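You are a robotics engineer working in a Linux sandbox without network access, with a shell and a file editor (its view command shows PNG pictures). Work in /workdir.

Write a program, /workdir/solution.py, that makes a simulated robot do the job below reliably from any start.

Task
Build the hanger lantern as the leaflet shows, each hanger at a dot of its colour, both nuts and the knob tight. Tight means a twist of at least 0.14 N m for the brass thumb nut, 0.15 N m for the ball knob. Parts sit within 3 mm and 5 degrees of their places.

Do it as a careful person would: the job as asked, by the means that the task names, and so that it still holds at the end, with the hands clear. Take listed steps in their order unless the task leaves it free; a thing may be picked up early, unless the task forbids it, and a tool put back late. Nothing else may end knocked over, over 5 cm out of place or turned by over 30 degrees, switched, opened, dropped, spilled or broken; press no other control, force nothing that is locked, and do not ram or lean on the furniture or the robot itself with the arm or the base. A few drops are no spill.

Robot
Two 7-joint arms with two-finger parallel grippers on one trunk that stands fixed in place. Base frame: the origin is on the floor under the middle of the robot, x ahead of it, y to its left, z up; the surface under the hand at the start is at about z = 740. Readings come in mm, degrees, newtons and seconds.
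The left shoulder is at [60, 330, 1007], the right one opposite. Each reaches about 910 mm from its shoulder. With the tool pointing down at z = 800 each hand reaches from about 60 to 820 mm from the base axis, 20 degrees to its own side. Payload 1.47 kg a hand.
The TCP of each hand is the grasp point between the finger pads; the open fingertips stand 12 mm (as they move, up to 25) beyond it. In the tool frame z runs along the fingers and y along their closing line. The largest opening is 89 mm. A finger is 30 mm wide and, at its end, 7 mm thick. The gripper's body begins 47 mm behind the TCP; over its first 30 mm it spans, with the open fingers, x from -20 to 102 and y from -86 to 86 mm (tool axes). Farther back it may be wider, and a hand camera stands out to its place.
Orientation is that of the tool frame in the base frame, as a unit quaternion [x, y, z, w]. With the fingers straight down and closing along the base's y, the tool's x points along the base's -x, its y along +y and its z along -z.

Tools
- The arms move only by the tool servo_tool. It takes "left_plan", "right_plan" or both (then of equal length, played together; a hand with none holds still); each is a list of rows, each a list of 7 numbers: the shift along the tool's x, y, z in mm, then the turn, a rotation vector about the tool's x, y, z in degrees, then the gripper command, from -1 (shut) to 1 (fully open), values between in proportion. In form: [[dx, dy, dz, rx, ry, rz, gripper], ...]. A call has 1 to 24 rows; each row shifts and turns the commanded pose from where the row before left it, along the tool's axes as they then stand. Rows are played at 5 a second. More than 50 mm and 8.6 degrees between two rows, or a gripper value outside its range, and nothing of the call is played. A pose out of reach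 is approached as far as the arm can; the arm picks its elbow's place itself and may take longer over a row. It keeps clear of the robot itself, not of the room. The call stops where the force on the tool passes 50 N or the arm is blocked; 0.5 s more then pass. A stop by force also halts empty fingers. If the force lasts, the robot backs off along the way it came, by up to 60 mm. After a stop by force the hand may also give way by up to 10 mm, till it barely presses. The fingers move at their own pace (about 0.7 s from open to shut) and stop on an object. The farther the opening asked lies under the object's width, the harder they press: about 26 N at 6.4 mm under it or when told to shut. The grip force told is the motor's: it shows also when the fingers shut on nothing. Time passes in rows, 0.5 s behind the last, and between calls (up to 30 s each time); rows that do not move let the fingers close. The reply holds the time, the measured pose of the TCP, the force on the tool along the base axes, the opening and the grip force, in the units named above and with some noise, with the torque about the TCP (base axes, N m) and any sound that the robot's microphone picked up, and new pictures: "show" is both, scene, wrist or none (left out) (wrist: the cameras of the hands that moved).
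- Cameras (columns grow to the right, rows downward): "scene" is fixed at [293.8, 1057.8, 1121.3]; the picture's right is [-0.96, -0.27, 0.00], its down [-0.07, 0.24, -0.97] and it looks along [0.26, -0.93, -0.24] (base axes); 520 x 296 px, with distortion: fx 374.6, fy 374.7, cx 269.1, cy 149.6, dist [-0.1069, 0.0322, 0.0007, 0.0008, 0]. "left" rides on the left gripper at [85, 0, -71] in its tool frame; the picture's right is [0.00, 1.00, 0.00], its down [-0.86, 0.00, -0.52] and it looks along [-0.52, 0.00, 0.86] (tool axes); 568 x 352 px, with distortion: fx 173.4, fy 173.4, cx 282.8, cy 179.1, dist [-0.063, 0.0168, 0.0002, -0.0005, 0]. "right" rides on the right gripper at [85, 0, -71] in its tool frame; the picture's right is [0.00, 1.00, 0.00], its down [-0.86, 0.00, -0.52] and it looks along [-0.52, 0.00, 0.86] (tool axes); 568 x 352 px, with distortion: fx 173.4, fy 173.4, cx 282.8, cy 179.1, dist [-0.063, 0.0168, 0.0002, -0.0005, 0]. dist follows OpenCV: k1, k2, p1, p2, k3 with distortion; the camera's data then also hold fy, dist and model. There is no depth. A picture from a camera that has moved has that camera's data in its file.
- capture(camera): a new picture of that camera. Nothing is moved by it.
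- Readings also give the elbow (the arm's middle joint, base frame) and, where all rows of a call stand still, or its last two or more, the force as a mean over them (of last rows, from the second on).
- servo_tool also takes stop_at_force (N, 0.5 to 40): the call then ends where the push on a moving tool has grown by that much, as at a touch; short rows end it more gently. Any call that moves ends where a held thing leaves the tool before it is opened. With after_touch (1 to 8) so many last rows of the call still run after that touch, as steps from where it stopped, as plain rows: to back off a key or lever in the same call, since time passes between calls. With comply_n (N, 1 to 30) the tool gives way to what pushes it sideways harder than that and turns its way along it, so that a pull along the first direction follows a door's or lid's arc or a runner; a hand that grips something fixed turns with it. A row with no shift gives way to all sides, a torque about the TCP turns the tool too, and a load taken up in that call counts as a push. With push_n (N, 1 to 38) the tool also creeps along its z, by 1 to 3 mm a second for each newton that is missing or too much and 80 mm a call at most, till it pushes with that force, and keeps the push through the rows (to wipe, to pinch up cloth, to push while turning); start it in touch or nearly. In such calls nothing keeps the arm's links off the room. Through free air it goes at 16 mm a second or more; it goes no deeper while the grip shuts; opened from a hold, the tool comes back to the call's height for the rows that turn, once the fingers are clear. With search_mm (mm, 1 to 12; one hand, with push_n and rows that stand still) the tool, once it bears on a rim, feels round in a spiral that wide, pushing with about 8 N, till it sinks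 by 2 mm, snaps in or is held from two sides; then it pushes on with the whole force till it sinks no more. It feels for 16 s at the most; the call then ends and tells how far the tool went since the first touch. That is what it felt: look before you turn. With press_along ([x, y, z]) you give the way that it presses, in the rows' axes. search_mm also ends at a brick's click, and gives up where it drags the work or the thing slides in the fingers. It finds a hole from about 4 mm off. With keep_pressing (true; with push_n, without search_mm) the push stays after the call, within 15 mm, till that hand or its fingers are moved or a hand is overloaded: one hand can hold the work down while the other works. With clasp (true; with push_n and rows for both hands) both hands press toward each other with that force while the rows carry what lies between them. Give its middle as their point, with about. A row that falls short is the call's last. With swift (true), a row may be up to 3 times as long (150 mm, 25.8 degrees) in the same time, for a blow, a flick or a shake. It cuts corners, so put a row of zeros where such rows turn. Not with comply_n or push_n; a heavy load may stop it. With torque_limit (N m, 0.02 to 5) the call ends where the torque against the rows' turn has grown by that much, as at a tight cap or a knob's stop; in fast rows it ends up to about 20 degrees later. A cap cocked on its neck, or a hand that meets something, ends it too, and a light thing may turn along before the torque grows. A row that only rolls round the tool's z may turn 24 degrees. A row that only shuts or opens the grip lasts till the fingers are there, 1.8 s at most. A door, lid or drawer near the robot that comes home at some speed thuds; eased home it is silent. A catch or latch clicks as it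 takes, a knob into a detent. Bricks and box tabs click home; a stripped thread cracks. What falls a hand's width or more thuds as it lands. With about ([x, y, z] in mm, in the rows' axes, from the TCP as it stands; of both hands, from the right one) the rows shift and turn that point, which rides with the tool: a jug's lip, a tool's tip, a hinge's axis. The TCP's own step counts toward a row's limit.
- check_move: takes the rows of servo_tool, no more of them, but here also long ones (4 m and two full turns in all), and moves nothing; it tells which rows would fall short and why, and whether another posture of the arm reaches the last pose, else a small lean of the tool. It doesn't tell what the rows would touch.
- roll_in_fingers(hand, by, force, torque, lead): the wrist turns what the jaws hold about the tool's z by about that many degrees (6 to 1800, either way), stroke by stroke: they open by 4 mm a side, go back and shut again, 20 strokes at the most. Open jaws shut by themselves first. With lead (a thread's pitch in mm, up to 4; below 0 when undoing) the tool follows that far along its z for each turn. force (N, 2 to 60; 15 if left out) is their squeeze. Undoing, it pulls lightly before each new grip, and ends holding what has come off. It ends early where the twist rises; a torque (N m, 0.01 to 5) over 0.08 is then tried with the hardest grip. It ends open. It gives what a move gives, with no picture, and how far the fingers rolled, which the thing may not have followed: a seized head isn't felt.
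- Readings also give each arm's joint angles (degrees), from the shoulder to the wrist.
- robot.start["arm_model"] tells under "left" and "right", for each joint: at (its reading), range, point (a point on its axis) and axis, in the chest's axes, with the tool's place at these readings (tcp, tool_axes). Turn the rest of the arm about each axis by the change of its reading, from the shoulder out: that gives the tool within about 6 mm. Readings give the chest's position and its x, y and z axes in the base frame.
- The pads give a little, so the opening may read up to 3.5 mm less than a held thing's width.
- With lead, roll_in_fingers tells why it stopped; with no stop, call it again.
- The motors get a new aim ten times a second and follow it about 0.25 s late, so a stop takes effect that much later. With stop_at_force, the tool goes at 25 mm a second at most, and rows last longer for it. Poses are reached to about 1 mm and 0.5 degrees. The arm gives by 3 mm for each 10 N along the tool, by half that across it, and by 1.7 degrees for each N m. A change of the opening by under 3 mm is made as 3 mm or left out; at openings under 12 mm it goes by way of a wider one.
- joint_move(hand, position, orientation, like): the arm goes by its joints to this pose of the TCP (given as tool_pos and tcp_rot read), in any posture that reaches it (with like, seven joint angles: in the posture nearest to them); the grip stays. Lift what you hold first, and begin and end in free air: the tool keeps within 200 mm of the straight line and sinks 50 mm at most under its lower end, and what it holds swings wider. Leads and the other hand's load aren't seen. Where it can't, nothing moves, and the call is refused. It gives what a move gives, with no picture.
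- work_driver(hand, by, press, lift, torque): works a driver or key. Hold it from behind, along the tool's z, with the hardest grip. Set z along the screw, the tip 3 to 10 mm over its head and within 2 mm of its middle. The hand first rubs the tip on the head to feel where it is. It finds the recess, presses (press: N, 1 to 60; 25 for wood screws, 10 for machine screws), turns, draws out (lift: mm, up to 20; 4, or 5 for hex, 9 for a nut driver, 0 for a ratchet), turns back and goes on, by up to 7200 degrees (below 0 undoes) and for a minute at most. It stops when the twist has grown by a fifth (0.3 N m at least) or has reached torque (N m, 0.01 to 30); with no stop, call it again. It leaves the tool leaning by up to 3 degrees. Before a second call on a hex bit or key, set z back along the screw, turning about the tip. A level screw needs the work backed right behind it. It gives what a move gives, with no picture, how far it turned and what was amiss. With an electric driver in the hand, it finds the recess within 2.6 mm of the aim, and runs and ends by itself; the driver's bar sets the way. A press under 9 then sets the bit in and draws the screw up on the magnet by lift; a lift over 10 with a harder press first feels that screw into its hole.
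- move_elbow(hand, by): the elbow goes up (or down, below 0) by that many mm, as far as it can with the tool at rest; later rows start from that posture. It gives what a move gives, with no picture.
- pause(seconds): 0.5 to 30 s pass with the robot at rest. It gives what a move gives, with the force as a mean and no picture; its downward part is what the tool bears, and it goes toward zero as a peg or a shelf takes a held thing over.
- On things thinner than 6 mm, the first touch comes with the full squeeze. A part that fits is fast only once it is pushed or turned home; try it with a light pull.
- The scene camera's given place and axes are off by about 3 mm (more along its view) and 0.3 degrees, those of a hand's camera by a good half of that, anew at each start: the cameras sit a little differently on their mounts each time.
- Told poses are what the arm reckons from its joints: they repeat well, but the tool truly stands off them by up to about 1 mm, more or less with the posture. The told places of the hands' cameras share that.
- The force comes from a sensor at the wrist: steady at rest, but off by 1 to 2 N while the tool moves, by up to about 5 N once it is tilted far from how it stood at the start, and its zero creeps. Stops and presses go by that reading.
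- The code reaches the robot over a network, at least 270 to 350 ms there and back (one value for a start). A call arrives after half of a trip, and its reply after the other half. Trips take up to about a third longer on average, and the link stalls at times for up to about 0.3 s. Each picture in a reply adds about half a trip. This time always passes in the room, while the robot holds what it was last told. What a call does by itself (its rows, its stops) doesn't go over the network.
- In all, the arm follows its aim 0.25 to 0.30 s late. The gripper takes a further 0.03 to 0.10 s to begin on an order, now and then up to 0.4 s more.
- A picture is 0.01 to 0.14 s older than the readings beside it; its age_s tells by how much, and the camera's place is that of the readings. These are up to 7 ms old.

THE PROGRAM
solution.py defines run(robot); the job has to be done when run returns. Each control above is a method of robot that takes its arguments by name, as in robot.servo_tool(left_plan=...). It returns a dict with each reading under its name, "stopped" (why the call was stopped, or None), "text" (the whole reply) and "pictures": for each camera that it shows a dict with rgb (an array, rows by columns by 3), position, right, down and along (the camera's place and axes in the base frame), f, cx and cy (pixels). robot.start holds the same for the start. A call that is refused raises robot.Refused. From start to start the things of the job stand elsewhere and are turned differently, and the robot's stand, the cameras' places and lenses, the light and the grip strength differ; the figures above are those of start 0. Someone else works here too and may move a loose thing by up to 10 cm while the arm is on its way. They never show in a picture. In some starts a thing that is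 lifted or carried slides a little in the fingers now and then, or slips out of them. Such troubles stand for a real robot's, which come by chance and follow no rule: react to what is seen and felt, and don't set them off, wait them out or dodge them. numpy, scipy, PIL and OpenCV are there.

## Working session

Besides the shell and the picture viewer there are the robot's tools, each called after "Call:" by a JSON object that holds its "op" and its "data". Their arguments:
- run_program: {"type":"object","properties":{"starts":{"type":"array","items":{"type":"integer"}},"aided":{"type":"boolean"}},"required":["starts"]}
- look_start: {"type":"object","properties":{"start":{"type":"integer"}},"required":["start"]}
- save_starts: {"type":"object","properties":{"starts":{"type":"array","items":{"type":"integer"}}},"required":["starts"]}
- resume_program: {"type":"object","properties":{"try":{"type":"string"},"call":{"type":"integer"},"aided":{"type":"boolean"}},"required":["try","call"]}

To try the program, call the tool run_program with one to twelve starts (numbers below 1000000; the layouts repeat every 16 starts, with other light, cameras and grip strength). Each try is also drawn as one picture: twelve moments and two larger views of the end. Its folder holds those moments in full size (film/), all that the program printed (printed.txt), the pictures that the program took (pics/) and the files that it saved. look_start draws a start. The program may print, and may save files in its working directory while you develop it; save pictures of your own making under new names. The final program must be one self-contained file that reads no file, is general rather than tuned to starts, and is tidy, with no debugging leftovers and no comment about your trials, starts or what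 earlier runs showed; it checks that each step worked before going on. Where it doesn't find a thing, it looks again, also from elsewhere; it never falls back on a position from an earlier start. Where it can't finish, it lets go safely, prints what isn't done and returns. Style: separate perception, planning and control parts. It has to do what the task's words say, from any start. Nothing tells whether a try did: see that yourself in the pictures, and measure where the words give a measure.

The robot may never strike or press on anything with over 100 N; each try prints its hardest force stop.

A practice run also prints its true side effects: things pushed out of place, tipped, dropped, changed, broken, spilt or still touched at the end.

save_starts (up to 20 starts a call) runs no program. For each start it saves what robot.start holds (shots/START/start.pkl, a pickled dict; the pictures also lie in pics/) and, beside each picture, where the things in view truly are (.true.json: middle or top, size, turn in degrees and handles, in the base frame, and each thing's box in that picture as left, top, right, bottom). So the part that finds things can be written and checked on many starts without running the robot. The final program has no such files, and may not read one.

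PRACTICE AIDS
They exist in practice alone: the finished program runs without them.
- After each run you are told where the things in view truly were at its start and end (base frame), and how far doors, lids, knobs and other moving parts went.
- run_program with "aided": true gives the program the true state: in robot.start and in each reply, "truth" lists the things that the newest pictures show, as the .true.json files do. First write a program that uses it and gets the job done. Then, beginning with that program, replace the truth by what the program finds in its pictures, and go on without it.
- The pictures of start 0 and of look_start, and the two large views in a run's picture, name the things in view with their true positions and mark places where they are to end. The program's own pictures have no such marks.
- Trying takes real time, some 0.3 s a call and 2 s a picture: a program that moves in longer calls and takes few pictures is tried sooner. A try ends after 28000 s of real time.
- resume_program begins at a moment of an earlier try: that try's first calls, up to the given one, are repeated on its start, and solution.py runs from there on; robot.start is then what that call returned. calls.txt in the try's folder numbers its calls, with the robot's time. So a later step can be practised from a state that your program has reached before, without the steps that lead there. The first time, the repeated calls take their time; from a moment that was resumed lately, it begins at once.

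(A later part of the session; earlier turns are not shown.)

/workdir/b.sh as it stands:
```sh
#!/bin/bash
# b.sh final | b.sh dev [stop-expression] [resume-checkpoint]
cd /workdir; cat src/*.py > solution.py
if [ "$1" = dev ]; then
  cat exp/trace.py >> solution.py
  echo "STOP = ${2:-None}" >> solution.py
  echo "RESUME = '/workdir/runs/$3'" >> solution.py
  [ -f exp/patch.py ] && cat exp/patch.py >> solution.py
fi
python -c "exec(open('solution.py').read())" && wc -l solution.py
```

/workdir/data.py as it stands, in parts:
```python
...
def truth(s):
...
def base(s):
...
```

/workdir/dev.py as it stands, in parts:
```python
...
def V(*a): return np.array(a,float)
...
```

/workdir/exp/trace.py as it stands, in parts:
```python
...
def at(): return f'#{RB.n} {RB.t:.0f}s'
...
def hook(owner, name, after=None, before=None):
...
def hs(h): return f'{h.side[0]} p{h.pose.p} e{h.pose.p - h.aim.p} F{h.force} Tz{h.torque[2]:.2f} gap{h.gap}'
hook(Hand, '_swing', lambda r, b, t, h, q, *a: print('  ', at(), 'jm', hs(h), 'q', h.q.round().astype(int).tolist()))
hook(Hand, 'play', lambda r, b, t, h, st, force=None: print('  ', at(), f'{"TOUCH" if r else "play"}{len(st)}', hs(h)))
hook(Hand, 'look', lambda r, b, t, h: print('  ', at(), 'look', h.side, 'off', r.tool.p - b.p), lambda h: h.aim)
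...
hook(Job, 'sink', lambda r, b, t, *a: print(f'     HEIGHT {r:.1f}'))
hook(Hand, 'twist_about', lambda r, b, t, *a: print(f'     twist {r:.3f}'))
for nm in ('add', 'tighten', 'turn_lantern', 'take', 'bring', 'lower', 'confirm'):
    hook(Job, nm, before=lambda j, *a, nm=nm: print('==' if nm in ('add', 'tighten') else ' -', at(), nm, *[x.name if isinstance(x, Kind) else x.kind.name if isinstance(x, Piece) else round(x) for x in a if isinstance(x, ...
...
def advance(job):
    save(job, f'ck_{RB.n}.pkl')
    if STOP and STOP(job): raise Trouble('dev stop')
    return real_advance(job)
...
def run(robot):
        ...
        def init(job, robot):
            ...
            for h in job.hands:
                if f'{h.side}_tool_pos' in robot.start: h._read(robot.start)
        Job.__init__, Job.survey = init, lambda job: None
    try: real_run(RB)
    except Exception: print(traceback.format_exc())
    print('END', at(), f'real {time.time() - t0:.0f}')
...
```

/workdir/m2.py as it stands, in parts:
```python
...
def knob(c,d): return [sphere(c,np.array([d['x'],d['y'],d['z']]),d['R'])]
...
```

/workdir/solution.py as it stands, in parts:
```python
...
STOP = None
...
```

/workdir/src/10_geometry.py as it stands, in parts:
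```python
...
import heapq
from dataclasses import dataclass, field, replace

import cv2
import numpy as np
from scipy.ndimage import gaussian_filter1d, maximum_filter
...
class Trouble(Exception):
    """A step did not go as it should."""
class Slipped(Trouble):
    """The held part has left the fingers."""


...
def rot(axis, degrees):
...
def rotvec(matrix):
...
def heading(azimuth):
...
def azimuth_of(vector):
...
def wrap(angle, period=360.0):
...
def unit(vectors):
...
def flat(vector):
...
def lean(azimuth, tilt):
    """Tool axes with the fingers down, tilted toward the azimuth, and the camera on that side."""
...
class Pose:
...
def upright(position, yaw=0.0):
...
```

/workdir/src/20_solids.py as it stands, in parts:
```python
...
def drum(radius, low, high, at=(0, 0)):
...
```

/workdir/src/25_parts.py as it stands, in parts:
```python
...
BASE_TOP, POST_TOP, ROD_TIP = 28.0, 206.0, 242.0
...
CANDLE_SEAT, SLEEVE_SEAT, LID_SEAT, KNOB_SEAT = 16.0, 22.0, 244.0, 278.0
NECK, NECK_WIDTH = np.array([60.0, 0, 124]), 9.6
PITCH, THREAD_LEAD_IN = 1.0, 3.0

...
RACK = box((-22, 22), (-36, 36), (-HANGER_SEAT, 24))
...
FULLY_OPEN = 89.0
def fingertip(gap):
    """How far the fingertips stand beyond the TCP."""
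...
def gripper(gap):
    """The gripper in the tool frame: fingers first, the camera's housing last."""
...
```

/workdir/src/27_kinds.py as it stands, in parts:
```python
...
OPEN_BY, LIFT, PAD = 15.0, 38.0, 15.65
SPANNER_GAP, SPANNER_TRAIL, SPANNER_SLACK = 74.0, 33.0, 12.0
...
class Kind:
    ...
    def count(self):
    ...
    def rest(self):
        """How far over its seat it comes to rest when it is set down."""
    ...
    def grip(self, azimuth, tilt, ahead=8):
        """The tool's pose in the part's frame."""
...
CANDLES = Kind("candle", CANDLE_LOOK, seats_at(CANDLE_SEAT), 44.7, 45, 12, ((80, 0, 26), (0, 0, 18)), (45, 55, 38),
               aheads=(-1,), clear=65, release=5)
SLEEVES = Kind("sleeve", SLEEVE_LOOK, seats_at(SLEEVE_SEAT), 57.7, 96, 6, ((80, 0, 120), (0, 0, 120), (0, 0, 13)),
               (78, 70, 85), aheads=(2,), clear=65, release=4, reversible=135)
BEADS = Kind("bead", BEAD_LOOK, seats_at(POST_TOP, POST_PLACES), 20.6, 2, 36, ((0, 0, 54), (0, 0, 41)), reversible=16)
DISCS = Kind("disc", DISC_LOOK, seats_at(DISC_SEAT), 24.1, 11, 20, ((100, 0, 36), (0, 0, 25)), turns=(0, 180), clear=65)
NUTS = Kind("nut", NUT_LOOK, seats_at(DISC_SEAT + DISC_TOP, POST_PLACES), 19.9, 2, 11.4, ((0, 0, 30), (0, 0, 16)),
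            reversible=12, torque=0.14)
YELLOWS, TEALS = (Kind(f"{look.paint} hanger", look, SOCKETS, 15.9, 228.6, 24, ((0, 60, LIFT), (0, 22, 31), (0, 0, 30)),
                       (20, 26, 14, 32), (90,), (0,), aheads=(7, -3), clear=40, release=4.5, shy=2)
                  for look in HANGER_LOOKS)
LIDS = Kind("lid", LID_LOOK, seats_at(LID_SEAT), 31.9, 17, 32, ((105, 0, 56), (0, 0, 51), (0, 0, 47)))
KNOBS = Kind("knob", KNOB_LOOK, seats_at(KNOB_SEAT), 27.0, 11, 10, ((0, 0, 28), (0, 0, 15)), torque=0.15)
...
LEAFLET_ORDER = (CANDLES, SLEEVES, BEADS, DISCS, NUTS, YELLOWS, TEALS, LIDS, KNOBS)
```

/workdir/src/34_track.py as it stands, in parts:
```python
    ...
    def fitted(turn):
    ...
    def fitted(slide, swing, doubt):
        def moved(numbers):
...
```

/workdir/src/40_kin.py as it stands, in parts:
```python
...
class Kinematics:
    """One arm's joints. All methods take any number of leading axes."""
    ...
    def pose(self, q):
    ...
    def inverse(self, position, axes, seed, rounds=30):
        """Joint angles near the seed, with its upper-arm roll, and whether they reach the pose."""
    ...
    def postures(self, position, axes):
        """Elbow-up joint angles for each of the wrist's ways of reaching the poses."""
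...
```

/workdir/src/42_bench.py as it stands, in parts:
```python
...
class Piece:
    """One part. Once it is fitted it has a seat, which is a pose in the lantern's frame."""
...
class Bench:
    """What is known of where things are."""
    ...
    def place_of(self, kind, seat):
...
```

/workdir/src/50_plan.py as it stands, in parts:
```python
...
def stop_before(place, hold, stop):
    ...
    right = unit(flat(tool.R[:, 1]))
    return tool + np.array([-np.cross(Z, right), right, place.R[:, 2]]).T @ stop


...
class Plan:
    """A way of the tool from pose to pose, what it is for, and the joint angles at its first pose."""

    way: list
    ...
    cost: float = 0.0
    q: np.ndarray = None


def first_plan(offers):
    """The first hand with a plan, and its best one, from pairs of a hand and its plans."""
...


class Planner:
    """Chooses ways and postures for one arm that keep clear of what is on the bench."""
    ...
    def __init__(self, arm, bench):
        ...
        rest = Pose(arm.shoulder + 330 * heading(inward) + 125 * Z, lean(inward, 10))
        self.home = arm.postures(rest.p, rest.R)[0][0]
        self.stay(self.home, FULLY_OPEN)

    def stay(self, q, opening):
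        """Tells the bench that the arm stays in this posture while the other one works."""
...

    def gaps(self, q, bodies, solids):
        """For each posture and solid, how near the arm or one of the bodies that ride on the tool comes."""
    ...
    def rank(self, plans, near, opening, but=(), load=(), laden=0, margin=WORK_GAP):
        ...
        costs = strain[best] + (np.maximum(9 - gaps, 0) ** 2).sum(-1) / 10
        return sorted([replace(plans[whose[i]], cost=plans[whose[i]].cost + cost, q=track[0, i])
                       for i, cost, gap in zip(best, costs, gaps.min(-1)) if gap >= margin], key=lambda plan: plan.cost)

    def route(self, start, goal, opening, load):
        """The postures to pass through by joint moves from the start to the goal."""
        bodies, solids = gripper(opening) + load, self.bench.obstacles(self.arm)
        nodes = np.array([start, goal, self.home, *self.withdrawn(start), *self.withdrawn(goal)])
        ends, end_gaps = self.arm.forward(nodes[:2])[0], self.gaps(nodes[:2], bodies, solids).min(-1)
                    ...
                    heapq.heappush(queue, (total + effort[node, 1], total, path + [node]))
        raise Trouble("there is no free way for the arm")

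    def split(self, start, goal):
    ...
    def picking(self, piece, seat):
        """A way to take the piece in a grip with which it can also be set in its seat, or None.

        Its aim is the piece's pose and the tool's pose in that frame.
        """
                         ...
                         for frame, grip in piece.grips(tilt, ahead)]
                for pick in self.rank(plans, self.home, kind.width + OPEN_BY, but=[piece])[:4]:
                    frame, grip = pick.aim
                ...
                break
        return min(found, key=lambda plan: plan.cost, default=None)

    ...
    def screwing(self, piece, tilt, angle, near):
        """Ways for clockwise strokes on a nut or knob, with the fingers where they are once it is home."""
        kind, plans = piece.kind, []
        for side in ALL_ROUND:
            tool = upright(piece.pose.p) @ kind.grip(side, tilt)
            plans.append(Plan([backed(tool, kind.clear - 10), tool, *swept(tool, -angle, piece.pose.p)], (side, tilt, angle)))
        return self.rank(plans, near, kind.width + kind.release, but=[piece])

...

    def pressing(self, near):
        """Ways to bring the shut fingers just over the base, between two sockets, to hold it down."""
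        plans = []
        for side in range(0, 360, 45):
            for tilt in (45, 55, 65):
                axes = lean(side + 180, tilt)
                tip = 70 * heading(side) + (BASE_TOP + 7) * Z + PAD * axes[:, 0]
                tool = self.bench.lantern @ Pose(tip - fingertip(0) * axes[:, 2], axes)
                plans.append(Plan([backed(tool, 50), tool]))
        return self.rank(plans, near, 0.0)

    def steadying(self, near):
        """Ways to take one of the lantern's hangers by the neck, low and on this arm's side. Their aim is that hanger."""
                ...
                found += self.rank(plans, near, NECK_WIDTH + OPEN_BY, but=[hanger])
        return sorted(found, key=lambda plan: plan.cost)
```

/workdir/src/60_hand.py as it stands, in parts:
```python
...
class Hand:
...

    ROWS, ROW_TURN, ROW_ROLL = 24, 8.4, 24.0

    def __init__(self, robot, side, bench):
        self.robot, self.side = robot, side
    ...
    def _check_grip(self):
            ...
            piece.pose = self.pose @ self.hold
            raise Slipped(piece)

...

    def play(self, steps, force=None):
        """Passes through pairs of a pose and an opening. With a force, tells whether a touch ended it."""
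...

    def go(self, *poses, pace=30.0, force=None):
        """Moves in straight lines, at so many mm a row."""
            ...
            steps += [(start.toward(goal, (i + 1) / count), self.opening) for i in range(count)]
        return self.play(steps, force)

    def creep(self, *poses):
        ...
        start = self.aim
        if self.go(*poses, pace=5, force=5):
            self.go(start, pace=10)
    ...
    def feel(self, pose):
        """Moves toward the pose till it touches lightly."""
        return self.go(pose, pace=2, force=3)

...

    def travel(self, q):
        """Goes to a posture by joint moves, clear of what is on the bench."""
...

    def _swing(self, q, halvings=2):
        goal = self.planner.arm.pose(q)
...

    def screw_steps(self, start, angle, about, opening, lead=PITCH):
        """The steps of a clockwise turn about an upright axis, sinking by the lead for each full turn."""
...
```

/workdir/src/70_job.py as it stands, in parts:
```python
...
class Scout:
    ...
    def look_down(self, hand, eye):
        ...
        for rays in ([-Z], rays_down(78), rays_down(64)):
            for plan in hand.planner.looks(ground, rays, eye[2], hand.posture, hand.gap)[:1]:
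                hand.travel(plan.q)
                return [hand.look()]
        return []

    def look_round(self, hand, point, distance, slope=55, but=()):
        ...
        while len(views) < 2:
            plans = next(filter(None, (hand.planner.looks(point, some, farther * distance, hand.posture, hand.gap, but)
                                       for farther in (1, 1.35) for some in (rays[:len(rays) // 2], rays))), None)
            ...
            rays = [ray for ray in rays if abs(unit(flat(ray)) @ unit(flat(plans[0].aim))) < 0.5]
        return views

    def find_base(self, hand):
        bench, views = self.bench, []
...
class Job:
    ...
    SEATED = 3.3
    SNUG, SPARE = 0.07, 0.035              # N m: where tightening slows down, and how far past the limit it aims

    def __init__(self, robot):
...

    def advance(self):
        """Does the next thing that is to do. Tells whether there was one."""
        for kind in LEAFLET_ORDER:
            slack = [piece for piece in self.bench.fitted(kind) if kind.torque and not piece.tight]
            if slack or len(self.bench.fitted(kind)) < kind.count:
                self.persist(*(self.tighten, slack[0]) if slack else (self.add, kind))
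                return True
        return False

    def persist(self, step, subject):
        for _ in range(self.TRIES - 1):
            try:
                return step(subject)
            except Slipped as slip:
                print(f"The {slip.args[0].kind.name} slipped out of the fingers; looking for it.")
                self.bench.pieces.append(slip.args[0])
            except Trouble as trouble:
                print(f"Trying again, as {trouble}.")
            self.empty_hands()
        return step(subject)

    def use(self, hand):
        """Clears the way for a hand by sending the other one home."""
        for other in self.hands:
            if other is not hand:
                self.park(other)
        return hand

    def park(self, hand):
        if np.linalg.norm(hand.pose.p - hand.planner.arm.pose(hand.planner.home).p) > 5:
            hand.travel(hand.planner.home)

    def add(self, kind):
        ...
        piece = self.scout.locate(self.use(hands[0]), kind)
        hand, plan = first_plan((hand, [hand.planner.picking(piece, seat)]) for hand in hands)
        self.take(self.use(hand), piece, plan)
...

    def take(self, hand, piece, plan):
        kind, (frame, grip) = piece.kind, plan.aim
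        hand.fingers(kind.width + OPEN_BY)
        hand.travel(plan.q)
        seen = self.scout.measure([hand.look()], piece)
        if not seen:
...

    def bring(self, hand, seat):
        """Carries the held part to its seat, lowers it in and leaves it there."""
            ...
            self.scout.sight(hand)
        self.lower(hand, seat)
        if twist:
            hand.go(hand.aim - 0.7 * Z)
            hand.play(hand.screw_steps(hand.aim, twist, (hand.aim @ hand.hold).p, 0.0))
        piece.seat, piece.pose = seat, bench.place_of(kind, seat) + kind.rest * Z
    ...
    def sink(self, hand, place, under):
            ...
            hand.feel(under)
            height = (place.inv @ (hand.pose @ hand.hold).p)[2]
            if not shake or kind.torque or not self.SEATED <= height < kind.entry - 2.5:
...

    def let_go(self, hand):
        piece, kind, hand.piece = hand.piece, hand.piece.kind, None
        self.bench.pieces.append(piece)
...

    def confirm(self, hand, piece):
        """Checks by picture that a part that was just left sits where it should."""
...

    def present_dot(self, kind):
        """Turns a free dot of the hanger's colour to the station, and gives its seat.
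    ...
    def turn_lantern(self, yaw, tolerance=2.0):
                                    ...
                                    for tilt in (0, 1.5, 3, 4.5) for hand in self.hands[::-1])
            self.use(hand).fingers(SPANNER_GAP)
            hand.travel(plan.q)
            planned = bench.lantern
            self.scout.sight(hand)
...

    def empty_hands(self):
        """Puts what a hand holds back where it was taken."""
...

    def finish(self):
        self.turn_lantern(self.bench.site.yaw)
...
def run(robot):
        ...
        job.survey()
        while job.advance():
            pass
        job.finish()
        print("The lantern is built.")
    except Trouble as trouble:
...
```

```bash
cd /workdir && rm -f exp/patch.py && python - <<'E'
import re
p='src/50_plan.py';s=open(p).read()
a=s.index('    def pressing(self, near):');b=s.index('    def steadying')
s=s[:a]+'''    def pressing(self, near):
        """Ways to bring the shut fingers just over the base's rim, between two sockets, to hold it down."""
        plans = []
        for side in range(0, 360, 45):
            for tilt in (45, 60, 75):
                axes = lean(side + 180, tilt)
                tip = 77 * heading(side) + (BASE_TOP + 7) * Z + PAD * axes[:, 0]
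                tool = self.bench.lantern @ Pose(tip - fingertip(0) * axes[:, 2], axes)
                plans.append(Plan([backed(tool, 60), tool]))
        return self.rank(plans, near, 0.0)

'''+s[b:]
open(p,'w').write(s)
E
./b.sh final; cat dev.py | head -20
cat > t12.py <<'E'
from dev import *
import sys
def desc(t): return f'az{azimuth_of(np.cross(Z,t.R[:,1])):.0f} l{np.degrees(np.arctan2(t.R[2,0],-t.R[2,2])):.0f}'
def main(s):
    st=pickle.load(open(f'shots/{s}/start.pkl','rb'));S=upright(V(*base(s),749));b=Bench(S);b.unseen=[]
    P={h:Planner(Kinematics(st,h),b) for h in ('left','right')}
    for t in truth(s):
        if 'hanger' in t['name'] and 'lantern' not in t['name']:
            p=upright(V(t['centre'][0]-39.5,t['centre'][1],753));b.pieces.append(Piece(YELLOWS,p));b.racks.append(RACK.at(p))
    def fit(k): 
        for se in k.seats: b.pieces.append(Piece(k,S,se))
        b.set_lantern(b.lantern,b.play)
    def team(pc):
        t=time.time()
        holds={h:P[h].pressing(P[h].home)[:4] for h in P}
        for tilt in (0,4,8,12,18):
          for ang in (120,96,72):
            for h,o in (('left','right'),('right','left')):
                if not P[h].screwing(pc,tilt,ang,P[h].home): continue
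                for hold in holds[o]:
                    q=P[o].arm.inverse(hold.way[1].p,hold.way[1].R,hold.q)[0]
                    P[o].stay(q,0);pl=P[h].screwing(pc,tilt,ang,P[h].home)
                    try: r=len(P[h].route(P[h].home,pl[0].q,26,[])) if pl else 0
                    except Trouble: r='NOROUTE'
                    P[o].stay(P[o].home,89)
                    if pl:
                        try: r2=len(P[o].route(P[o].home,hold.q,0,[]))
                        except Trouble: r2='NOROUTE'
                        return f'{h} {pl[0].aim} c{pl[0].cost:.0f} r{r} | hold {desc(hold.way[1])} c{hold.cost:.0f} r{r2} of {len(holds[o])} {time.time()-t:.1f}s'
        return 'NONE '+str({h:len(v) for h,v in holds.items()})
    print('==',s,base(s))
    for k in (CANDLES,SLEEVES,BEADS,DISCS,NUTS): fit(k)
    for n in b.fitted(NUTS): print(' nut',team(n))
    b.pieces=[p for p in b.pieces if p.seat]
    for k in (YELLOWS,LIDS,KNOBS): fit(k)
    print(' knob',team(b.fitted(KNOBS)[0]))
for s in (1,2,4,5,6,7,10): main(s)
E
python t12.py
```

```text
1670 solution.py
import glob,json,sys,time
for f in sorted(glob.glob('/workdir/src/*.py')): exec(compile(open(f).read(),f,'exec'))
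from data import *
np.set_printoptions(precision=2,suppress=True,linewidth=200)
a=np.radians(31.16)
MOUNT0=Pose(np.array([85.05,0,-70.3]),np.array([[0,1,0],[-np.cos(a),0,-np.sin(a)],[-np.sin(a),0,np.cos(a)]]).T)
def V(*a): return np.array(a,float)
def pic(f):
    f=f.replace('.png','');d=json.load(open(f+'.json'));d['rgb']=cv2.imread(f+'.png')[:,:,::-1].copy();return d
def view(f,gap,lens=Lens()): return View(pic(f),lens,MOUNT,gap)
def draw(items,out='v/a.png',size=480,cols=3,pad=10):
    "items: (view,[(shape,pose,others)])"
    ims=[]
    for v,things in items:
        uv=np.concatenate([v.project(p@visible(v,s,p,o)[:,0]) for s,p,o in things])
        if not len(uv): continue
        lo=np.maximum(uv.min(0)-pad,0).astype(int);hi=np.minimum(uv.max(0)+pad,v.rgb.shape[1::-1]).astype(int)
        k=size/max(hi-lo);im=cv2.resize(v.rgb[lo[1]:hi[1],lo[0]:hi[0],::-1].astype(np.uint8),None,fx=k,fy=k,interpolation=cv2.INTER_CUBIC)
        for p in np.clip(uv,-999,999): cv2.circle(im,tuple(((p-lo+.5)*k).astype(int)),1,(255,0,255),-1)
        ims.append(cv2.copyMakeBorder(im,0,size+2-im.shape[0],0,size+2-im.shape[1],0))
== 1 (517.0, 4.0)
 nut left (330, 0, 120) c7 r2 | hold az135 l45 c6 r1 of 4 1.1s
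 nut left (330, 0, 120) c7 r1 | hold az135 l45 c6 r1 of 4 0.9s
 knob left (330, 0, 120) c2 r1 | hold az-45 l75 c9 r2 of 2 1.1s
== 2 (617.0, 54.0)
 nut left (330, 0, 120) c8 r2 | hold az-45 l45 c7 r4 of 4 3.0s
 nut left (330, 0, 120) c7 r1 | hold az-45 l45 c7 r4 of 4 2.5s
 knob left (330, 0, 120) c5 r1 | hold az-0 l75 c9 r3 of 2 1.1s
== 4 (667.0, 104.0)
 nut left (330, 4, 96) c11 r2 | hold az-0 l45 c8 r3 of 3 2.1s
 nut left (330, 0, 120) c7 r1 | hold az-0 l45 c8 r3 of 3 1.5s
 knob left (15, 4, 120) c10 r1 | hold az-0 l75 c9 r4 of 1 1.5s
== 5 (567.0, 54.0)
 nut left (330, 0, 120) c7 r2 | hold az-45 l45 c7 r3 of 4 2.1s
 nut left (330, 0, 120) c7 r1 | hold az-45 l45 c7 r3 of 4 2.1s
 knob left (330, 0, 120) c2 r1 | hold az-0 l75 c10 r3 of 3 1.3s
== 6 (667.0, -46.0)
 nut right (150, 0, 120) c12 r1 | hold az-45 l60 c5 r2 of 4 1.1s
 nut left (15, 8, 96) c21 r1 | hold az-45 l45 c7 r2 of 4 1.4s
 knob right (45, 8, 72) c8 r1 | hold az-90 l75 c8 r2 of 2 1.6s
== 7 (567.0, 104.0)
 nut left (330, 0, 120) c7 r2 | hold az-0 l45 c8 r4 of 4 1.6s
 nut left (330, 0, 120) c7 r1 | hold az-0 l45 c8 r4 of 4 1.4s
 knob left (330, 0, 120) c2 r1 | hold az-0 l75 c10 r4 of 2 1.9s
== 10 (567.0, -46.0)
 nut left (330, 0, 120) c14 rNOROUTE | hold az-45 l45 c7 r2 of 4 1.6s
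 nut left (330, 0, 120) c7 r1 | hold az-45 l45 c7 r2 of 4 1.0s
 knob right (30, 0, 120) c2 r1 | hold az-90 l75 c8 r2 of 4 0.9s
```

```bash
cd /workdir && python - <<'E'
def edit(p,*pairs):
    s=open(p).read()
    for a,b in pairs:
        if isinstance(a,tuple):
            i=s.index(a[0]);j=s.index(a[1],i) if a[1] else len(s);s=s[:i]+b+s[j:]
        else:
            assert s.count(a)==1,(p,a,s.count(a));s=s.replace(a,b)
    open(p,'w').write(s)
open('ed.py','w').write('''def edit(p,*pairs):
    p='/workdir/'+p;s=open(p).read()
    for a,b in pairs:
        if isinstance(a,tuple):
            assert s.count(a[0])==1,(p,a,s.count(a[0]))
            i=s.index(a[0]);j=s.index(a[1],i) if a[1] else len(s);s=s[:i]+b+s[j:]
        else:
            assert s.count(a)==1,(p,a,s.count(a));s=s.replace(a,b)
    open(p,'w').write(s)
''')
edit('src/25_parts.py',('NECK, NECK_WIDTH = np.array([60.0, 0, 124]), 9.6\n',''),('PITCH, THREAD_LEAD_IN = 1.0, 3.0','PITCH, THREAD_LEAD_IN = 1.0, 4.0'))
edit('src/50_plan.py',
 (('\n    def steadying',None),''),
 ("np.array([-np.cross(Z, right), right, place.R[:, 2]]).T @ stop","np.array([-np.cross(Z, right), right, Z]).T @ stop"),
 ('''    """A way of the tool from pose to pose, what it is for, and the joint angles at its first pose."""
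''','''    """A way of the tool from pose to pose, what it is for, and the joint angles and opening at its first pose."""
'''),
 ('''    q: np.ndarray = None
''','''    q: np.ndarray = None
    opening: float = 0.0
'''),
 (('def first_plan','class Planner'),''),
 ('''        return sorted([replace(plans[whose[i]], cost=plans[whose[i]].cost + cost, q=track[0, i])
''','''        return sorted([replace(plans[whose[i]], cost=plans[whose[i]].cost + cost, q=track[0, i], opening=opening)
'''),
 ('''        """A way to take the piece in a grip with which it can also be set in its seat, or None.

        Its aim is''','''        """Ways to take the piece in a grip with which it can also be set in its seat.

        Their aim is'''),
 ("return min(found, key=lambda plan: plan.cost, default=None)","return sorted(found, key=lambda plan: plan.cost)"),
 ("(side, tilt, angle)))\n","(tool, angle)))\n"),
 ('''        """Ways for clockwise strokes on a nut or knob, with the fingers where they are once it is home."""
''','''        """Ways for clockwise strokes on a nut or knob. Their aim is the grip, as it is once that is home, and the angle."""
'''),
 ('''            tool = upright(piece.pose.p) @ kind.grip(side, tilt)
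            plans.append(Plan([backed(tool, kind.clear - 10), tool, *swept(tool, -angle, piece.pose.p)], (tool, angle)))
''','''            grip = kind.grip(side, tilt)
            tool = grip + piece.pose.p
            plans.append(Plan([backed(tool, kind.clear - 10), tool, *swept(tool, -angle, piece.pose.p)], (grip, angle)))
'''),
)
edit('src/60_hand.py',
 (('    def play(self, steps, force=None):','    def go('),'''    def play(self, steps, **manner):
        """Passes through pairs of a pose and an opening. Tells whether a stop that the manner asks for ended it."""
        for first in range(0, len(steps), self.ROWS):
            aims, rows = [self.aim], []
            for pose, self.opening in steps[first:first + self.ROWS]:
                step = aims[-1].inv @ pose
                shift, turn = step.p.round(1), rotvec(step.R).round(1)
                aims.append(aims[-1] @ Pose(shift, rot(turn, 1)))
                rows.append([*shift.tolist(), *turn.tolist(), float(2 * self.opening / FULLY_OPEN - 1)])
            reply = self.robot.servo_tool(**{f"{self.side}_plan": rows}, **manner)
            self._read(reply)
            touched, stalled = (bool(reply["stopped"]) and words in reply["text"] for words in self.STOP_WORDS)
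            astray = reply["stopped"] or "out of reach" in reply["text"]
            self.aim = nearest_on(aims, self.pose) if touched else self.pose if astray else aims[-1]
            self._check_grip()
            if touched or stalled:
                return True
            if astray:
                raise Trouble(f"the {self.side} arm did not get through ({reply['stopped'] or 'out of reach'})")
        return False

'''),
 ('''    ROWS, ROW_TURN, ROW_ROLL = 24, 8.4, 24.0
''','''    ROWS, ROW_TURN, ROW_ROLL = 24, 8.4, 24.0
    STOP_WORDS = ("row's line", "the torque grew")
'''),
 ("def go(self, *poses, pace=30.0, force=None):","def go(self, *poses, pace=30.0, **manner):"),
 ("return self.play(steps, force)","return self.play(steps, **manner)"),
 ("pace=5, force=5)","pace=5, stop_at_force=5)"),
 ("pace=2, force=3)","pace=2, stop_at_force=3)"),
 (('    def travel(self, q):','    def _swing'),'''    def bear_down(self, force):
        """Finds what is just under the fingertips, and keeps pressing on it till the hand is moved."""
        if not self.feel(self.aim - 14 * Z):
            raise Trouble(f"the {self.side} hand finds nothing to hold down")
        self.play([(self.aim, self.opening)] * 8, push_n=force, keep_pressing=True, press_along=(-self.aim.R[2]).tolist())
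        self.aim = self.pose

    def route(self, plan):
        """The postures on the way to a plan's first pose, or None if there is no free way."""
        if np.abs(plan.q - self.q).max() < 3:
            return []
        return self.planner.route(self.posture, plan.q, self.gap if self.piece else plan.opening, self.load)

    def travel(self, plan):
        """Goes to a plan's first pose by joint moves, clear of what is on the bench."""
        route = self.route(plan)
        if route is None:
            raise Trouble(f"there is no free way for the {self.side} arm")
        if not self.piece:
            self.fingers(plan.opening)
        for q in route:
            self._swing(q)
        if not route:
            self.go(plan.way[0])

'''),
 (('    def screw_steps',None),'''    def screw(self, start, angle, about, **manner):
        """Turns what the fingers hold clockwise about an upright axis, following the thread."""
        return self.play(self._arc(start, angle, about, PITCH)[1:], **manner)

    def stroke(self, start, angle, about, opening, **manner):
        """Takes a new grip at the start and screws on by the angle. Tells whether a torque limit ended it."""
        turned = (start.yaw - self.aim.yaw + 30) % 360 - 30
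        back = [(pose, opening) for pose, _ in self._arc(start, turned, about, 0.0)[::-1]]
        self.play([(self.aim, opening), *back[1:], (start, 0.0)])
        stalled = self.screw(start, angle, about, **manner)
        if stalled:
            self.fingers(opening)
            self.aim = self.pose
        return stalled

    def _arc(self, start, angle, about, lead):
        rolling = start.R[2, 2] < -0.9999
        angles = np.linspace(0, angle, 1 + max(1, int(np.ceil(abs(angle) / (self.ROW_ROLL if rolling else self.ROW_TURN)))))
        return [(start.turned(rot(Z, -part), about) - lead * part / 360 * Z, 0.0) for part in angles]


def first_plan(offers):
    """The first hand with a plan that it can get to, and that plan, from pairs of a hand and its plans."""
    for hand, plans in offers:
        for plan in plans[:4]:
            if hand.route(plan) is not None:
                return hand, plan
    return None, None
'''),
)
E
grep -n REFUSED runs/0{14,19,20}_start0/log.txt | head -3
```

```text
(no output)
```

```bash
cd /workdir && python - <<'E'
from ed import edit
edit('src/60_hand.py',
 (('    def screw(self',None),'''    def screw(self, angle, about, **manner):
        """Turns what the fingers hold clockwise about an upright axis, following the thread."""
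        return self.play([(pose, 0.0) for pose in self._arc(angle, about, PITCH)], **manner)

    def stroke(self, start, angle, about, opening, **manner):
        """Takes a new grip at the start and screws on by the angle. Tells whether a torque limit ended it."""
        turned = (start.yaw - self.aim.yaw + 60) % 360 - 60
        self.play([(pose, opening) for pose in (self.aim, *self._arc(-turned, about, 0.0), start)] + [(start, 0.0)])
        stalled = self.screw(angle, about, **manner)
        if stalled:
            self.fingers(opening)
            self.aim = self.pose
        return stalled

    def _arc(self, angle, about, lead):
        rolling = self.aim.R[2, 2] < -0.9999
        parts = np.linspace(0, angle, 1 + int(np.ceil(abs(angle) / (self.ROW_ROLL if rolling else self.ROW_TURN))))[1:]
        if rolling:
            return [self.aim @ upright(lead * part / 360 * Z, part) for part in parts]
        return [self.aim.turned(rot(Z, -part), about) - lead * part / 360 * Z for part in parts]


def feasible(offers):
    """From pairs of a hand and its plans, each hand with each of its best plans that it has a free way to."""
    return ((hand, plan) for hand, plans in offers for plan in plans[:4] if hand.route(plan) is not None)


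def first_plan(offers):
    for hand, plan in feasible(offers):
        return hand, plan
    raise Trouble("no arm reaches there clear of other things")
'''))
edit('src/50_plan.py',
 ('''        raise Trouble("there is no free way for the arm")
''','''        return None
'''),
 ('"""The postures to pass through by joint moves from the start to the goal."""','"""The postures to pass through by joint moves from the start to the goal, or None."""'),
 ("nodes = np.array([start, goal, self.home, *","nodes = np.array([start, goal, self.home.q, *"),
 ('''        self.home = arm.postures(rest.p, rest.R)[0][0]
        self.stay(self.home, FULLY_OPEN)
''','''        self.home = Plan([rest], q=arm.postures(rest.p, rest.R)[0][0])
        self.stay(self.home)
'''),
 (('    def stay(self, q, opening):','    def gaps'),'''    def stay(self, plan):
        """Tells the bench that the arm stays where the plan ends while the other one works."""
        arm, tool = self.arm, plan.way[-1]
        links = arm.links(arm.inverse(tool.p, tool.R, plan.q)[0])
        self.bench.parked[arm] = [drum(arm.GIRTH, z - arm.GIRTH, z + arm.GIRTH, at=(x, y)) for x, y, z in links]
        self.bench.parked[arm] += [solid.at(tool) for solid in gripper(plan.opening)]

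'''),
 ("self.rank(plans, self.home, kind.width","self.rank(plans, self.home.q, kind.width"),
)
edit('src/70_job.py',
 ('''            for plan in hand.planner.looks(ground, rays, eye[2], hand.posture, hand.gap)[:1]:
                hand.travel(plan.q)
                return [hand.look()]
''','''            for _, plan in feasible([(hand, hand.planner.looks(ground, rays, eye[2], hand.posture, hand.opening))]):
                hand.travel(plan)
                return [hand.look()]
'''),
 (('            plans = next(filter(None','        return views\n\n    def find_base'),'''            offers = ((hand, hand.planner.looks(point, some, farther * distance, hand.posture, hand.opening, but))
                      for farther in (1, 1.35) for some in (rays[:len(rays) // 2], rays))
            _, plan = next(feasible(offers), (None, None))
            if not plan:
                break
            hand.travel(plan)
            views.append(hand.look())
            rays = [ray for ray in rays if abs(unit(flat(ray)) @ unit(flat(plan.aim))) < 0.5]
'''),
 ('''    SNUG, SPARE = 0.07, 0.035              # N m: where tightening slows down, and how far past the limit it aims
''','''    HOLD_DOWN, SPARE_TORQUE, MOST_TURNS = 15.0, 0.005, 11
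'''),
 (('    def advance(self):','    def use(self'),'''    def advance(self):
        """Does the next thing that is to do. Tells whether there was one."""
        for kind in LEAFLET_ORDER:
            slack = [piece for piece in self.bench.fitted(kind) if kind.torque and not piece.tight]
            if slack:
                self.tighten(slack[0])
                return True
            if len(self.bench.fitted(kind)) < kind.count:
                self.add(kind)
                return True
        return False

    def build(self):
        """Goes on to the end. A step that fails is begun anew from what is then to be seen, a few times."""
        failures = 0
        while True:
            try:
                if not self.advance():
                    return self.finish()
                failures = 0
            except Trouble as trouble:
                failures += 1
                if failures == self.TRIES:
                    raise
                print(f"Trying again, as {trouble}.")

'''),
 ('''        if np.linalg.norm(hand.pose.p - hand.planner.arm.pose(hand.planner.home).p) > 5:
            hand.travel(hand.planner.home)
''','''        home = hand.planner.home
        if np.linalg.norm(hand.pose.p - home.way[0].p) > 5:
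            hand.travel(home)
        hand.planner.stay(home)
'''),
 (('        hand, plan = first_plan((hand, [hand.planner.picking','    def take('),'''        hand, plan = first_plan((hand, hand.planner.picking(piece, seat)) for hand in hands)
        trail = []
        try:
            self.take(self.use(hand), piece, plan)
            self.bring(hand, seat, trail)
        except Slipped:
            piece.pose = kind.look.lies[0] + flat(piece.pose.p) + self.bench.site.p[2] * Z
            self.bench.pieces.append(piece)
            raise
        except Trouble:
            if hand.piece:
                self.put_back(hand, plan, trail)
            raise
        self.confirm(hand, piece, kind.rest)

'''),
 ('''        hand.fingers(kind.width + OPEN_BY)
        hand.travel(plan.q)
        seen =''','''        hand.travel(plan)
        seen ='''),
 (('    def bring(self','        self.lower(hand, seat)'),'''    def bring(self, hand, seat, trail):
        """Carries the held part to its seat, lowers it in and leaves it there. Notes its way in on the trail."""
        bench, piece, kind = self.bench, hand.piece, hand.piece.kind
        _, plan = first_plan([(hand, hand.planner.placing(piece, hand.aim @ hand.hold, hand.hold, seat, hand.posture))])
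        seat, twist, lead_in = plan.aim
        hand.travel(plan)
        hand.go(*plan.way[1:len(lead_in) + 1])
        trail += plan.way[:len(lead_in) + 1]
        self.scout.sight(hand)
        for stop in kind.stops[1:]:
            hand.creep(stop_before(bench.place_of(kind, seat), hand.hold, stop))
            trail.append(hand.aim)
            self.scout.sight(hand)
'''),
 ("hand.play(hand.screw_steps(hand.aim, twist, (hand.aim @ hand.hold).p, 0.0))","hand.screw(twist, (hand.aim @ hand.hold).p)"),
 ("height = (place.inv @ (hand.pose @ hand.hold).p)[2]","height = ((hand.pose @ hand.hold).p - place.p)[2]"),
 ('''    def let_go(self, hand):
''','''    def put_back(self, hand, picking, trail):
        """Goes back along the trail, and sets the held part down where it was taken."""
        place = hand.piece.pose
        hand.go(*trail[::-1], pace=8)
        hand.travel(replace(picking, way=picking.way[-1:], q=hand.planner.end_of(picking)))
        for hop in self.HOPS[1:]:
            hand.go(stop_before(place, hand.hold, (*hop, LIFT - 8)), pace=10)
            if self.sink(hand, place, stop_before(place, hand.hold, (*hop, -12))) < 10:
                break
        self.let_go(hand)

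    def let_go(self, hand):
'''),
 (('    def confirm(self','    def present_dot'),'''    def confirm(self, hand, piece, height=0.0):
        """Checks by picture that a part that was just left is at this height over its seat."""
        kind = piece.kind
        for looks in (lambda: [self.scout.sight(hand)],
                      lambda: self.scout.look_round(hand, piece.heart, 200, but=self.bench.pieces)):
            views = looks()
            piece.pose = self.bench.place_of(kind, piece.seat) + height * Z
            seen = self.scout.measure(views, piece)
            if seen and np.linalg.norm(seen.p - piece.pose.p) < 2.8 and (piece.pose.inv @ seen).tilt < 4:
                return
        if not piece.tight:
            piece.seat, piece.pose = None, seen or piece.pose
        piece.tight = False
        raise Trouble(f"the {kind.name} is not in its place")

    def tighten(self, piece):
        """Screws a nut or the knob home with one hand, while the other keeps the base from turning along."""
        hand, plan, helper, pressing = self.team_for(piece)
        helper.travel(pressing)
        try:
            helper.creep(pressing.way[1])
            helper.bear_down(self.HOLD_DOWN)
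            self.screw_home(hand, piece, plan)
        finally:
            self.park(hand)
            helper.go(helper.aim + 7 * Z, pressing.way[0], pace=10)
            self.park(helper)

    def team_for(self, piece):
        """A hand with a plan for the strokes, and the other with one to hold the base down out of its way."""
        for hand in self.hands:
            self.park(hand)
        for tilt, angle, (hand, helper) in product((0, 4, 8, 12, 18), (120, 96, 72), (self.hands, self.hands[::-1])):
            if hand.planner.screwing(piece, tilt, angle, hand.posture):
                for _, pressing in feasible([(helper, helper.planner.pressing(helper.posture))]):
                    helper.planner.stay(pressing)
                    for _, plan in feasible([(hand, hand.planner.screwing(piece, tilt, angle, hand.posture))]):
                        return hand, plan, helper, pressing
                    self.park(helper)
        raise Trouble(f"the arms cannot get at the {piece.kind.name} to tighten it")

    def screw_home(self, hand, piece, plan):
        """Strokes go on till the wrist feels the torque that is asked for. Two more follow in which the pads slip."""
        kind, (grip, angle), stalls = piece.kind, plan.aim, []
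        hand.travel(plan)
        self.scout.sight(hand)
        axis = piece.pose.p
        hand.creep(grip + axis)
        stroke = partial(hand.stroke, hand.aim, angle, axis, plan.opening)
        try:
            while sum(stalls[-3:]) < 2:
                stalls.append(stroke(torque_limit=kind.torque + self.SPARE_TORQUE))
                if len(stalls) * angle > self.MOST_TURNS * 360 or hand.gap < kind.width - 3:
                    raise Trouble(f"the {kind.name} does not get tight")
            stroke()
            stroke()
        finally:
            hand.fingers(plan.opening)
            hand.go(backed(hand.aim, kind.clear), pace=10)
        piece.tight = True
        self.confirm(hand, piece)

'''),
 ('''            self.use(hand).fingers(SPANNER_GAP)
            hand.travel(plan.q)
''','''            self.use(hand).travel(plan)
'''),
 (('    def empty_hands','    def finish'),''),
 ('''        while job.advance():
            pass
        job.finish()
''','''        job.build()
'''),
)
edit('src/50_plan.py',
 ('''        arm, tool = self.arm, plan.way[-1]
        links = arm.links(arm.inverse(tool.p, tool.R, plan.q)[0])
        self.bench.parked[arm] = [drum(arm.GIRTH, z - arm.GIRTH, z + arm.GIRTH, at=(x, y)) for x, y, z in links]
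        self.bench.parked[arm] += [solid.at(tool) for solid in gripper(plan.opening)]
''','''        girth = self.arm.GIRTH
        links = [drum(girth, z - girth, z + girth, at=(x, y)) for x, y, z in self.arm.links(self.end_of(plan))]
        self.bench.parked[self.arm] = links + [solid.at(plan.way[-1]) for solid in gripper(plan.opening)]

    def end_of(self, plan):
        return self.arm.inverse(plan.way[-1].p, plan.way[-1].R, plan.q)[0]
'''),
 ("plans.append(Plan([backed(tool, 60), tool]))","plans.append(Plan([backed(tool, 60), tool]))"))
edit('src/10_geometry.py',('from dataclasses import dataclass, field, replace\n','from dataclasses import dataclass, field, replace\nfrom functools import partial\nfrom itertools import product\n'),
 ('"""The held part has left the fingers."""','"""A held part has left the fingers."""'))
edit('src/60_hand.py',('raise Slipped(piece)','raise Slipped(f"the {piece.kind.name} slipped out of the fingers")'))
edit('exp/trace.py',("lambda r, b, t, h, st, force=None: print('  ', at(), f'{\"TOUCH\" if r else \"play\"}{len(st)}', hs(h))","lambda r, b, t, h, st, **k: print('  ', at(), f'{\"TOUCH\" if r else \"play\"}{len(st)}', hs(h))"),
 ("hook(Hand, 'twist_about', lambda r, b, t, *a: print(f'     twist {r:.3f}'))\n","""hook(Hand, 'stroke', lambda r, b, t, h, st, *a, **k: print(f'     stroke {r} {wrap(st.yaw - h.pose.yaw):.0f} Tz{h.torque[2]:.2f} grip', RB.last[h.side + '_finger_force']))
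hook(Job, 'team_for', lambda r, b, t, *a: print('  TEAM', r[0].side, desc(r[1].way[1]), r[1].aim[1], f'c{r[1].cost:.0f} hold', desc(r[3].way[1]), f'c{r[3].cost:.0f} {t:.1f}s'))
"""),
 ("'lower', 'confirm')","'lower', 'confirm', 'put_back')"),
 ("if STOP and STOP(job): raise Trouble('dev stop')","if STOP and STOP(job): raise KeyboardInterrupt"),
 ("    except Exception: print","    except KeyboardInterrupt: print('dev stop')\n    except Exception: print"),
 ("                if f'{h.side}_tool_pos' in robot.start: h._read(robot.start)\n","                if f'{h.side}_tool_pos' in robot.start: h._read(robot.start)\n                if not isinstance(h.planner.home, Plan): h.planner = Planner(h.planner.arm, job.bench)\n"))
E
grep -n "piece.pose\|seen" src/70_job.py | head -30; ./b.sh dev None 017_start0/ck_157.pkl
```

```text
53:                bench.unseen = [PARTS_AREA, RACKS_AREA]
55:        raise Trouble("the lantern's base is not to be seen")
77:        bench.unseen.remove(PARTS_AREA)
86:            bench.unseen.remove(RACKS_AREA)
105:            for seen in self.note(views, kind, piece.pose.p, span)[:1]:
106:                moved = np.linalg.norm(seen.heart - piece.heart) > 25
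107:                return self.inspect(hand, seen, moves - 1) if moved and moves else seen
111:        """The nearest loose part of the kind. If none is where it was seen, the bench is swept for one."""
118:            piece = min(bench.loose(kind), key=lambda piece: np.linalg.norm(piece.pose.p - bench.lantern.p))
122:        raise Trouble(f"no {kind.name} is to be seen")
136:        pose = fit(views, look.shape, piece.pose, doubt, others)
173:        """Goes on to the end. A step that fails is begun anew from what is then to be seen, a few times."""
209:            piece.pose = kind.look.lies[0] + flat(piece.pose.p) + self.bench.site.p[2] * Z
221:        seen = self.scout.measure([hand.look()], piece)
222:        if not seen:
224:        frame, piece.pose = seen @ piece.pose.inv @ frame, seen
255:        piece.seat, piece.pose = seat, bench.place_of(kind, seat) + kind.rest * Z
292:        place = hand.piece.pose
314:            piece.pose = self.bench.place_of(kind, piece.seat) + height * Z
315:            seen = self.scout.measure(views, piece)
316:            if seen and np.linalg.norm(seen.p - piece.pose.p) < 2.8 and (piece.pose.inv @ seen).tilt < 4:
319:            piece.seat, piece.pose = None, seen or piece.pose
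354:        axis = piece.pose.p
1827 solution.py
```

```bash
cd /workdir && python - <<'E'
from ed import edit
edit('src/60_hand.py',("if np.abs(plan.q - self.q).max() < 3:","if np.linalg.norm(plan.way[0].p - self.pose.p) < 8 and np.abs(plan.q - self.posture).max() < 25:"))
E
./b.sh dev None 017_start0/ck_157.pkl
```

```text
1827 solution.py
```

Call:
{"op": "resume_program", "data": {"try": "017_start0", "call": 157, "aided": true}}

```text
start 0: the program ran to its end; ended at 1595 s after 661 calls; force stops 0; side effects: none; picture: runs/021_start0/film.png
truly, at the start (base frame, mm): battery candle middle [425.0, 74.0, 799.0], turned -23.0 degrees; frosted sleeve middle [667.0, 210.0, 816.0], turned -90.0 degrees; wooden bead middle [405.0, 138.0, 757.0], turned 82.0 degrees; wooden bead middle [381.0, 244.0, 757.0], turned -171.0 degrees; slotted disc middle [434.0, 399.0, 790.0], turned -18.0 degrees; yellow hanger middle [453.0, -220.0, 877.0], turned 0.0 degrees; teal hanger middle [453.0, -275.0, 877.0], turned 0.0 degrees; yellow hanger middle [453.0, -330.0, 877.0], turned 0.0 degrees; teal hanger middle [453.0, -385.0, 877.0], turned 0.0 degrees; yellow hanger middle [593.0, -220.0, 877.0], turned 0.0 degrees; teal hanger middle [593.0, -275.0, 877.0], turned 0.0 degrees; yellow hanger middle [593.0, -330.0, 877.0], turned 0.0 degrees; teal hanger middle [593.0, -385.0, 877.0], turned 0.0 degrees; tin lid middle [642.0, 353.0, 766.0], turned -90.0 degrees; brass thumb nut middle [506.0, 222.0, 755.0], turned 137.0 degrees; brass thumb nut middle [464.0, 144.0, 755.0], turned -61.0 degrees
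truly, at the end (base frame, mm): battery candle middle [568.0, 5.0, 815.0], turned 98.0 degrees; frosted sleeve middle [568.0, 6.0, 838.0], turned -104.0 degrees; wooden bead middle [567.0, 51.0, 963.0], turned 175.0 degrees; slotted disc middle [568.0, 5.0, 1004.0], turned -89.0 degrees; yellow hanger middle [525.0, 103.0, 878.0], turned 114.0 degrees; teal hanger middle [607.0, 105.0, 878.0], turned 69.0 degrees; yellow hanger middle [611.0, -93.0, 878.0], turned -66.0 degrees; teal hanger middle [529.0, -95.0, 878.0], turned -111.0 degrees; yellow hanger middle [470.0, -38.0, 878.0], turned -156.0 degrees; teal hanger middle [668.0, -34.0, 878.0], turned -21.0 degrees; yellow hanger middle [666.0, 48.0, 878.0], turned 24.0 degrees; teal hanger middle [468.0, 44.0, 878.0], turned 159.0 degrees; tin lid middle [568.0, 5.0, 1010.0], turned -120.0 degrees; ball knob middle [568.0, 5.0, 1042.0], turned 75.0 degrees
START KEYS ['stopped', 'text', 't', 'left_tool_pos'] 295.8
Trying again, as no arm reaches there clear of other things.
Trying again, as no arm reaches there clear of other things.
The lantern is built.
END #818 1595s real 4374
```

```bash
cd /workdir && ls runs | tail -3
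grep -E "^(==|Trying| -|  PLAN|  TEAM|  REFUSED|The)|HEIGHT" runs/021_start0/log.txt | sed 's/  */ /g' | cut -c1-110 | head -150 | tr '\n' ';' | cut -c1-7000
```

```text
019_start0
020_start0
021_start0
== #157 0s add nut; PLAN left az-30 l-0 c8 [25, 9, 0, 133, 0, 39, -5] 2.6s; - #163 304s take nut; - #171 318s bring; PLAN left az-45 l-0 c3 [36, 34, 0, 58, 0, 88, -9] 0.8s; - #177 329s lower; HEIGHT 12.3; HEIGHT 6.2; - #187 345s confirm nut 7;== #188 345s tighten nut; TEAM left az-30 l0 120 c3 hold az-45 l45 c7 1.4s; - #247 488s confirm nut;== #254 502s add nut; PLAN left az-15 l-0 c8 [14, 11, 0, 130, 0, 39, -1] 2.2s; - #259 509s take nut; - #266 522s bring; PLAN left az-45 l-0 c3 [29, 21, 0, 78, 0, 81, -17] 0.2s; - #271 530s lower; HEIGHT 11.1; HEIGHT 6.2; - #281 546s confirm nut 7;== #282 546s tighten nut; TEAM left az-30 l0 120 c3 hold az-46 l45 c7 0.9s; - #339 685s confirm nut;== #345 698s add yellow hanger; - #345 698s turn_lantern 45 5; PLAN right az-46 l0 c7 [33, 28, 0, 68, 0, 84, 79] 0.3s; PLAN right az90 l20 c9 [2, 4, 0, 101, 21, 76, -93] 0.8s; - #354 714s take yellow hanger; - #363 730s bring; PLAN right az90 l20 c7 [4, 5, 0, 99, 21, 76, -91] 0.0s; - #370 744s lower; HEIGHT 1.4; - #374 754s confirm yellow hanger 0;== #375 754s add yellow hanger; - #375 754s turn_lantern -225 5; PLAN right az-2 l0 c6 [33, 29, 0, 67, 0, 84, 35] 0.2s; PLAN right az90 l20 c13 [3, -22, 0, 127, 21, 76, -92] 0.7s; - #384 772s take yellow hanger; - #392 785s bring; PLAN right az90 l20 c10 [5, -23, 0, 128, 21, 74, -90] 0.0s; - #399 800s lower; HEIGHT 0.9; - #403 809s confirm yellow hanger 0;== #404 809s add yellow hanger; - #404 809s turn_lantern -135 5; PLAN right az-92 l0 c10 [33, 29, 0, 67, 0, 84, 125] 0.2s; PLAN right az90 l20 c10 [-11, 7, 0, 97, 19, 82, -105] 0.7s; - #413 828s take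 yellow hanger; - #422 844s bring; PLAN right az90 l20 c6 [-9, 7, 0, 96, 20, 82, -102] 0.0s; - #430 861s lower; HEIGHT 25.0; HEIGHT 24.6; HEIGHT 24.3; HEIGHT 24.8; HEIGHT 23.8; HEIGHT 23.8; HEIGHT 2.3; - #462 911s confirm yellow hanger 0;== #463 911s add yellow hanger; - #463 911s turn_lantern -45 5; PLAN right az-3 l0 c6 [33, 28, 0, 67, 0, 84, 36] 0.2s; PLAN right az90 l20 c14 [-15, -19, 0, 124, 19, 82, -108] 1.5s; - #472 927s take yellow hanger; - #480 941s bring; PLAN right az90 l20 c12 [-12, -20, 0, 124, 19, 82, -106] 0.0s; - #487 956s lower; HEIGHT 0.5; - #491 965s confirm yellow hanger 0;== #492 965s add teal hanger; - #492 965s turn_lantern -90 5; PLAN right az-2 l0 c8 [33, 29, 0, 67, 0, 84, 35] 0.2s; PLAN right az90 l20 c10 [-5, 5, 0, 99, 20, 79, -99] 0.7s; - #501 980s take teal hanger; - #510 996s bring; PLAN right az90 l20 c6 [-3, 4, 0, 100, 20, 78, -97] 0.0s; - #517 1010s lower; HEIGHT 0.9; - #521 1020s confirm teal hanger 0;== #522 1020s add teal hanger; - #522 1020s turn_lantern -180 5; PLAN right az138 l0 c10 [33, 28, 0, 67, 0, 84, -104] 0.2s; PLAN right az90 l20 c13 [-8, -21, 0, 126, 20, 80, -101] 0.8s; - #531 1038s take teal hanger; - #540 1055s bring; PLAN right az90 l20 c11 [-6, -21, 0, 126, 20, 79, -99] 0.0s; - #547 1071s lower; HEIGHT -0.2; - #551 1080s confirm teal hanger 0;== #552 1080s add teal hanger; - #552 1080s turn_lantern -270 5; PLAN right az48 l0 c11 [33, 29, 0, 67, 0, 84, -14] 0.1s; PLAN right az90 l20 c10 [-17, 10, 0, 93, 19, 85, -109] 0.7s; - #561 1097s take teal hanger; - #570 1113s bring; PLAN right az90 l20 c6 [-15, 8, 0, 94, 19, 84, -108] 0.0s; - #577 1128s lower; HEIGHT 0.5; - #581 1137s confirm teal hanger 0;== #582 1137s add teal hanger; - #582 1137s turn_lantern 0 5; PLAN right az137 l0 c11 [33, 29, 0, 67, 0, 85, -104] 0.2s; PLAN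 right az90 l20 c14 [-24, -15, 0, 120, 18, 85, -117] 0.8s; - #591 1155s take teal hanger; - #600 1170s bring; - #600 1170s put_back; HEIGHT 5.0;Trying again, as no arm reaches there clear of other things.;== #611 1195s add teal hanger; - #611 1195s turn_lantern 0 5; PLAN right az89 l20 c14 [-24, -15, 0, 119, 18, 85, -116] 0.6s; - #611 1195s take teal hanger; - #619 1206s bring; - #619 1206s put_back; HEIGHT 3.0;Trying again, as no arm reaches there clear of other things.;== #628 1226s add teal hanger; - #628 1226s turn_lantern 0 5; PLAN right az89 l20 c14 [-24, -14, 0, 119, 18, 85, -116] 0.6s; - #628 1226s take teal hanger; - #636 1236s bring; PLAN right az89 l21 c10 [-23, -16, 0, 120, 19, 85, -115] 0.0s; - #644 1252s lower; HEIGHT 20.5; HEIGHT 22.8; HEIGHT 23.5; HEIGHT 24.0; HEIGHT 23.3; HEIGHT 23.5; HEIGHT 23.4; HEIGHT 23.7; HEIGHT 3.2; - #688 1323s confirm teal hanger 0;== #689 1323s add lid; PLAN left az-0 l0 c4 [-2, 30, 0, 99, 0, 51, -2] 2.7s; - #696 1336s take lid; - #704 1349s bring; PLAN left az-28 l0 c2 [33, 4, 0, 92, 0, 84, 5] 0.4s; - #711 1366s lower; HEIGHT 31.0; HEIGHT 30.2; HEIGHT 1.4; - #723 1389s confirm lid 0;== #724 1389s add knob; PLAN left az-15 l10 c11 [16, 18, 0, 121, 0, 31, 2] 1.1s; - #730 1399s take knob; - #738 1413s bring; PLAN left az-15 l10 c3 [34, 18, 0, 76, -3, 77, 20] 0.6s; - #744 1424s lower;
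```

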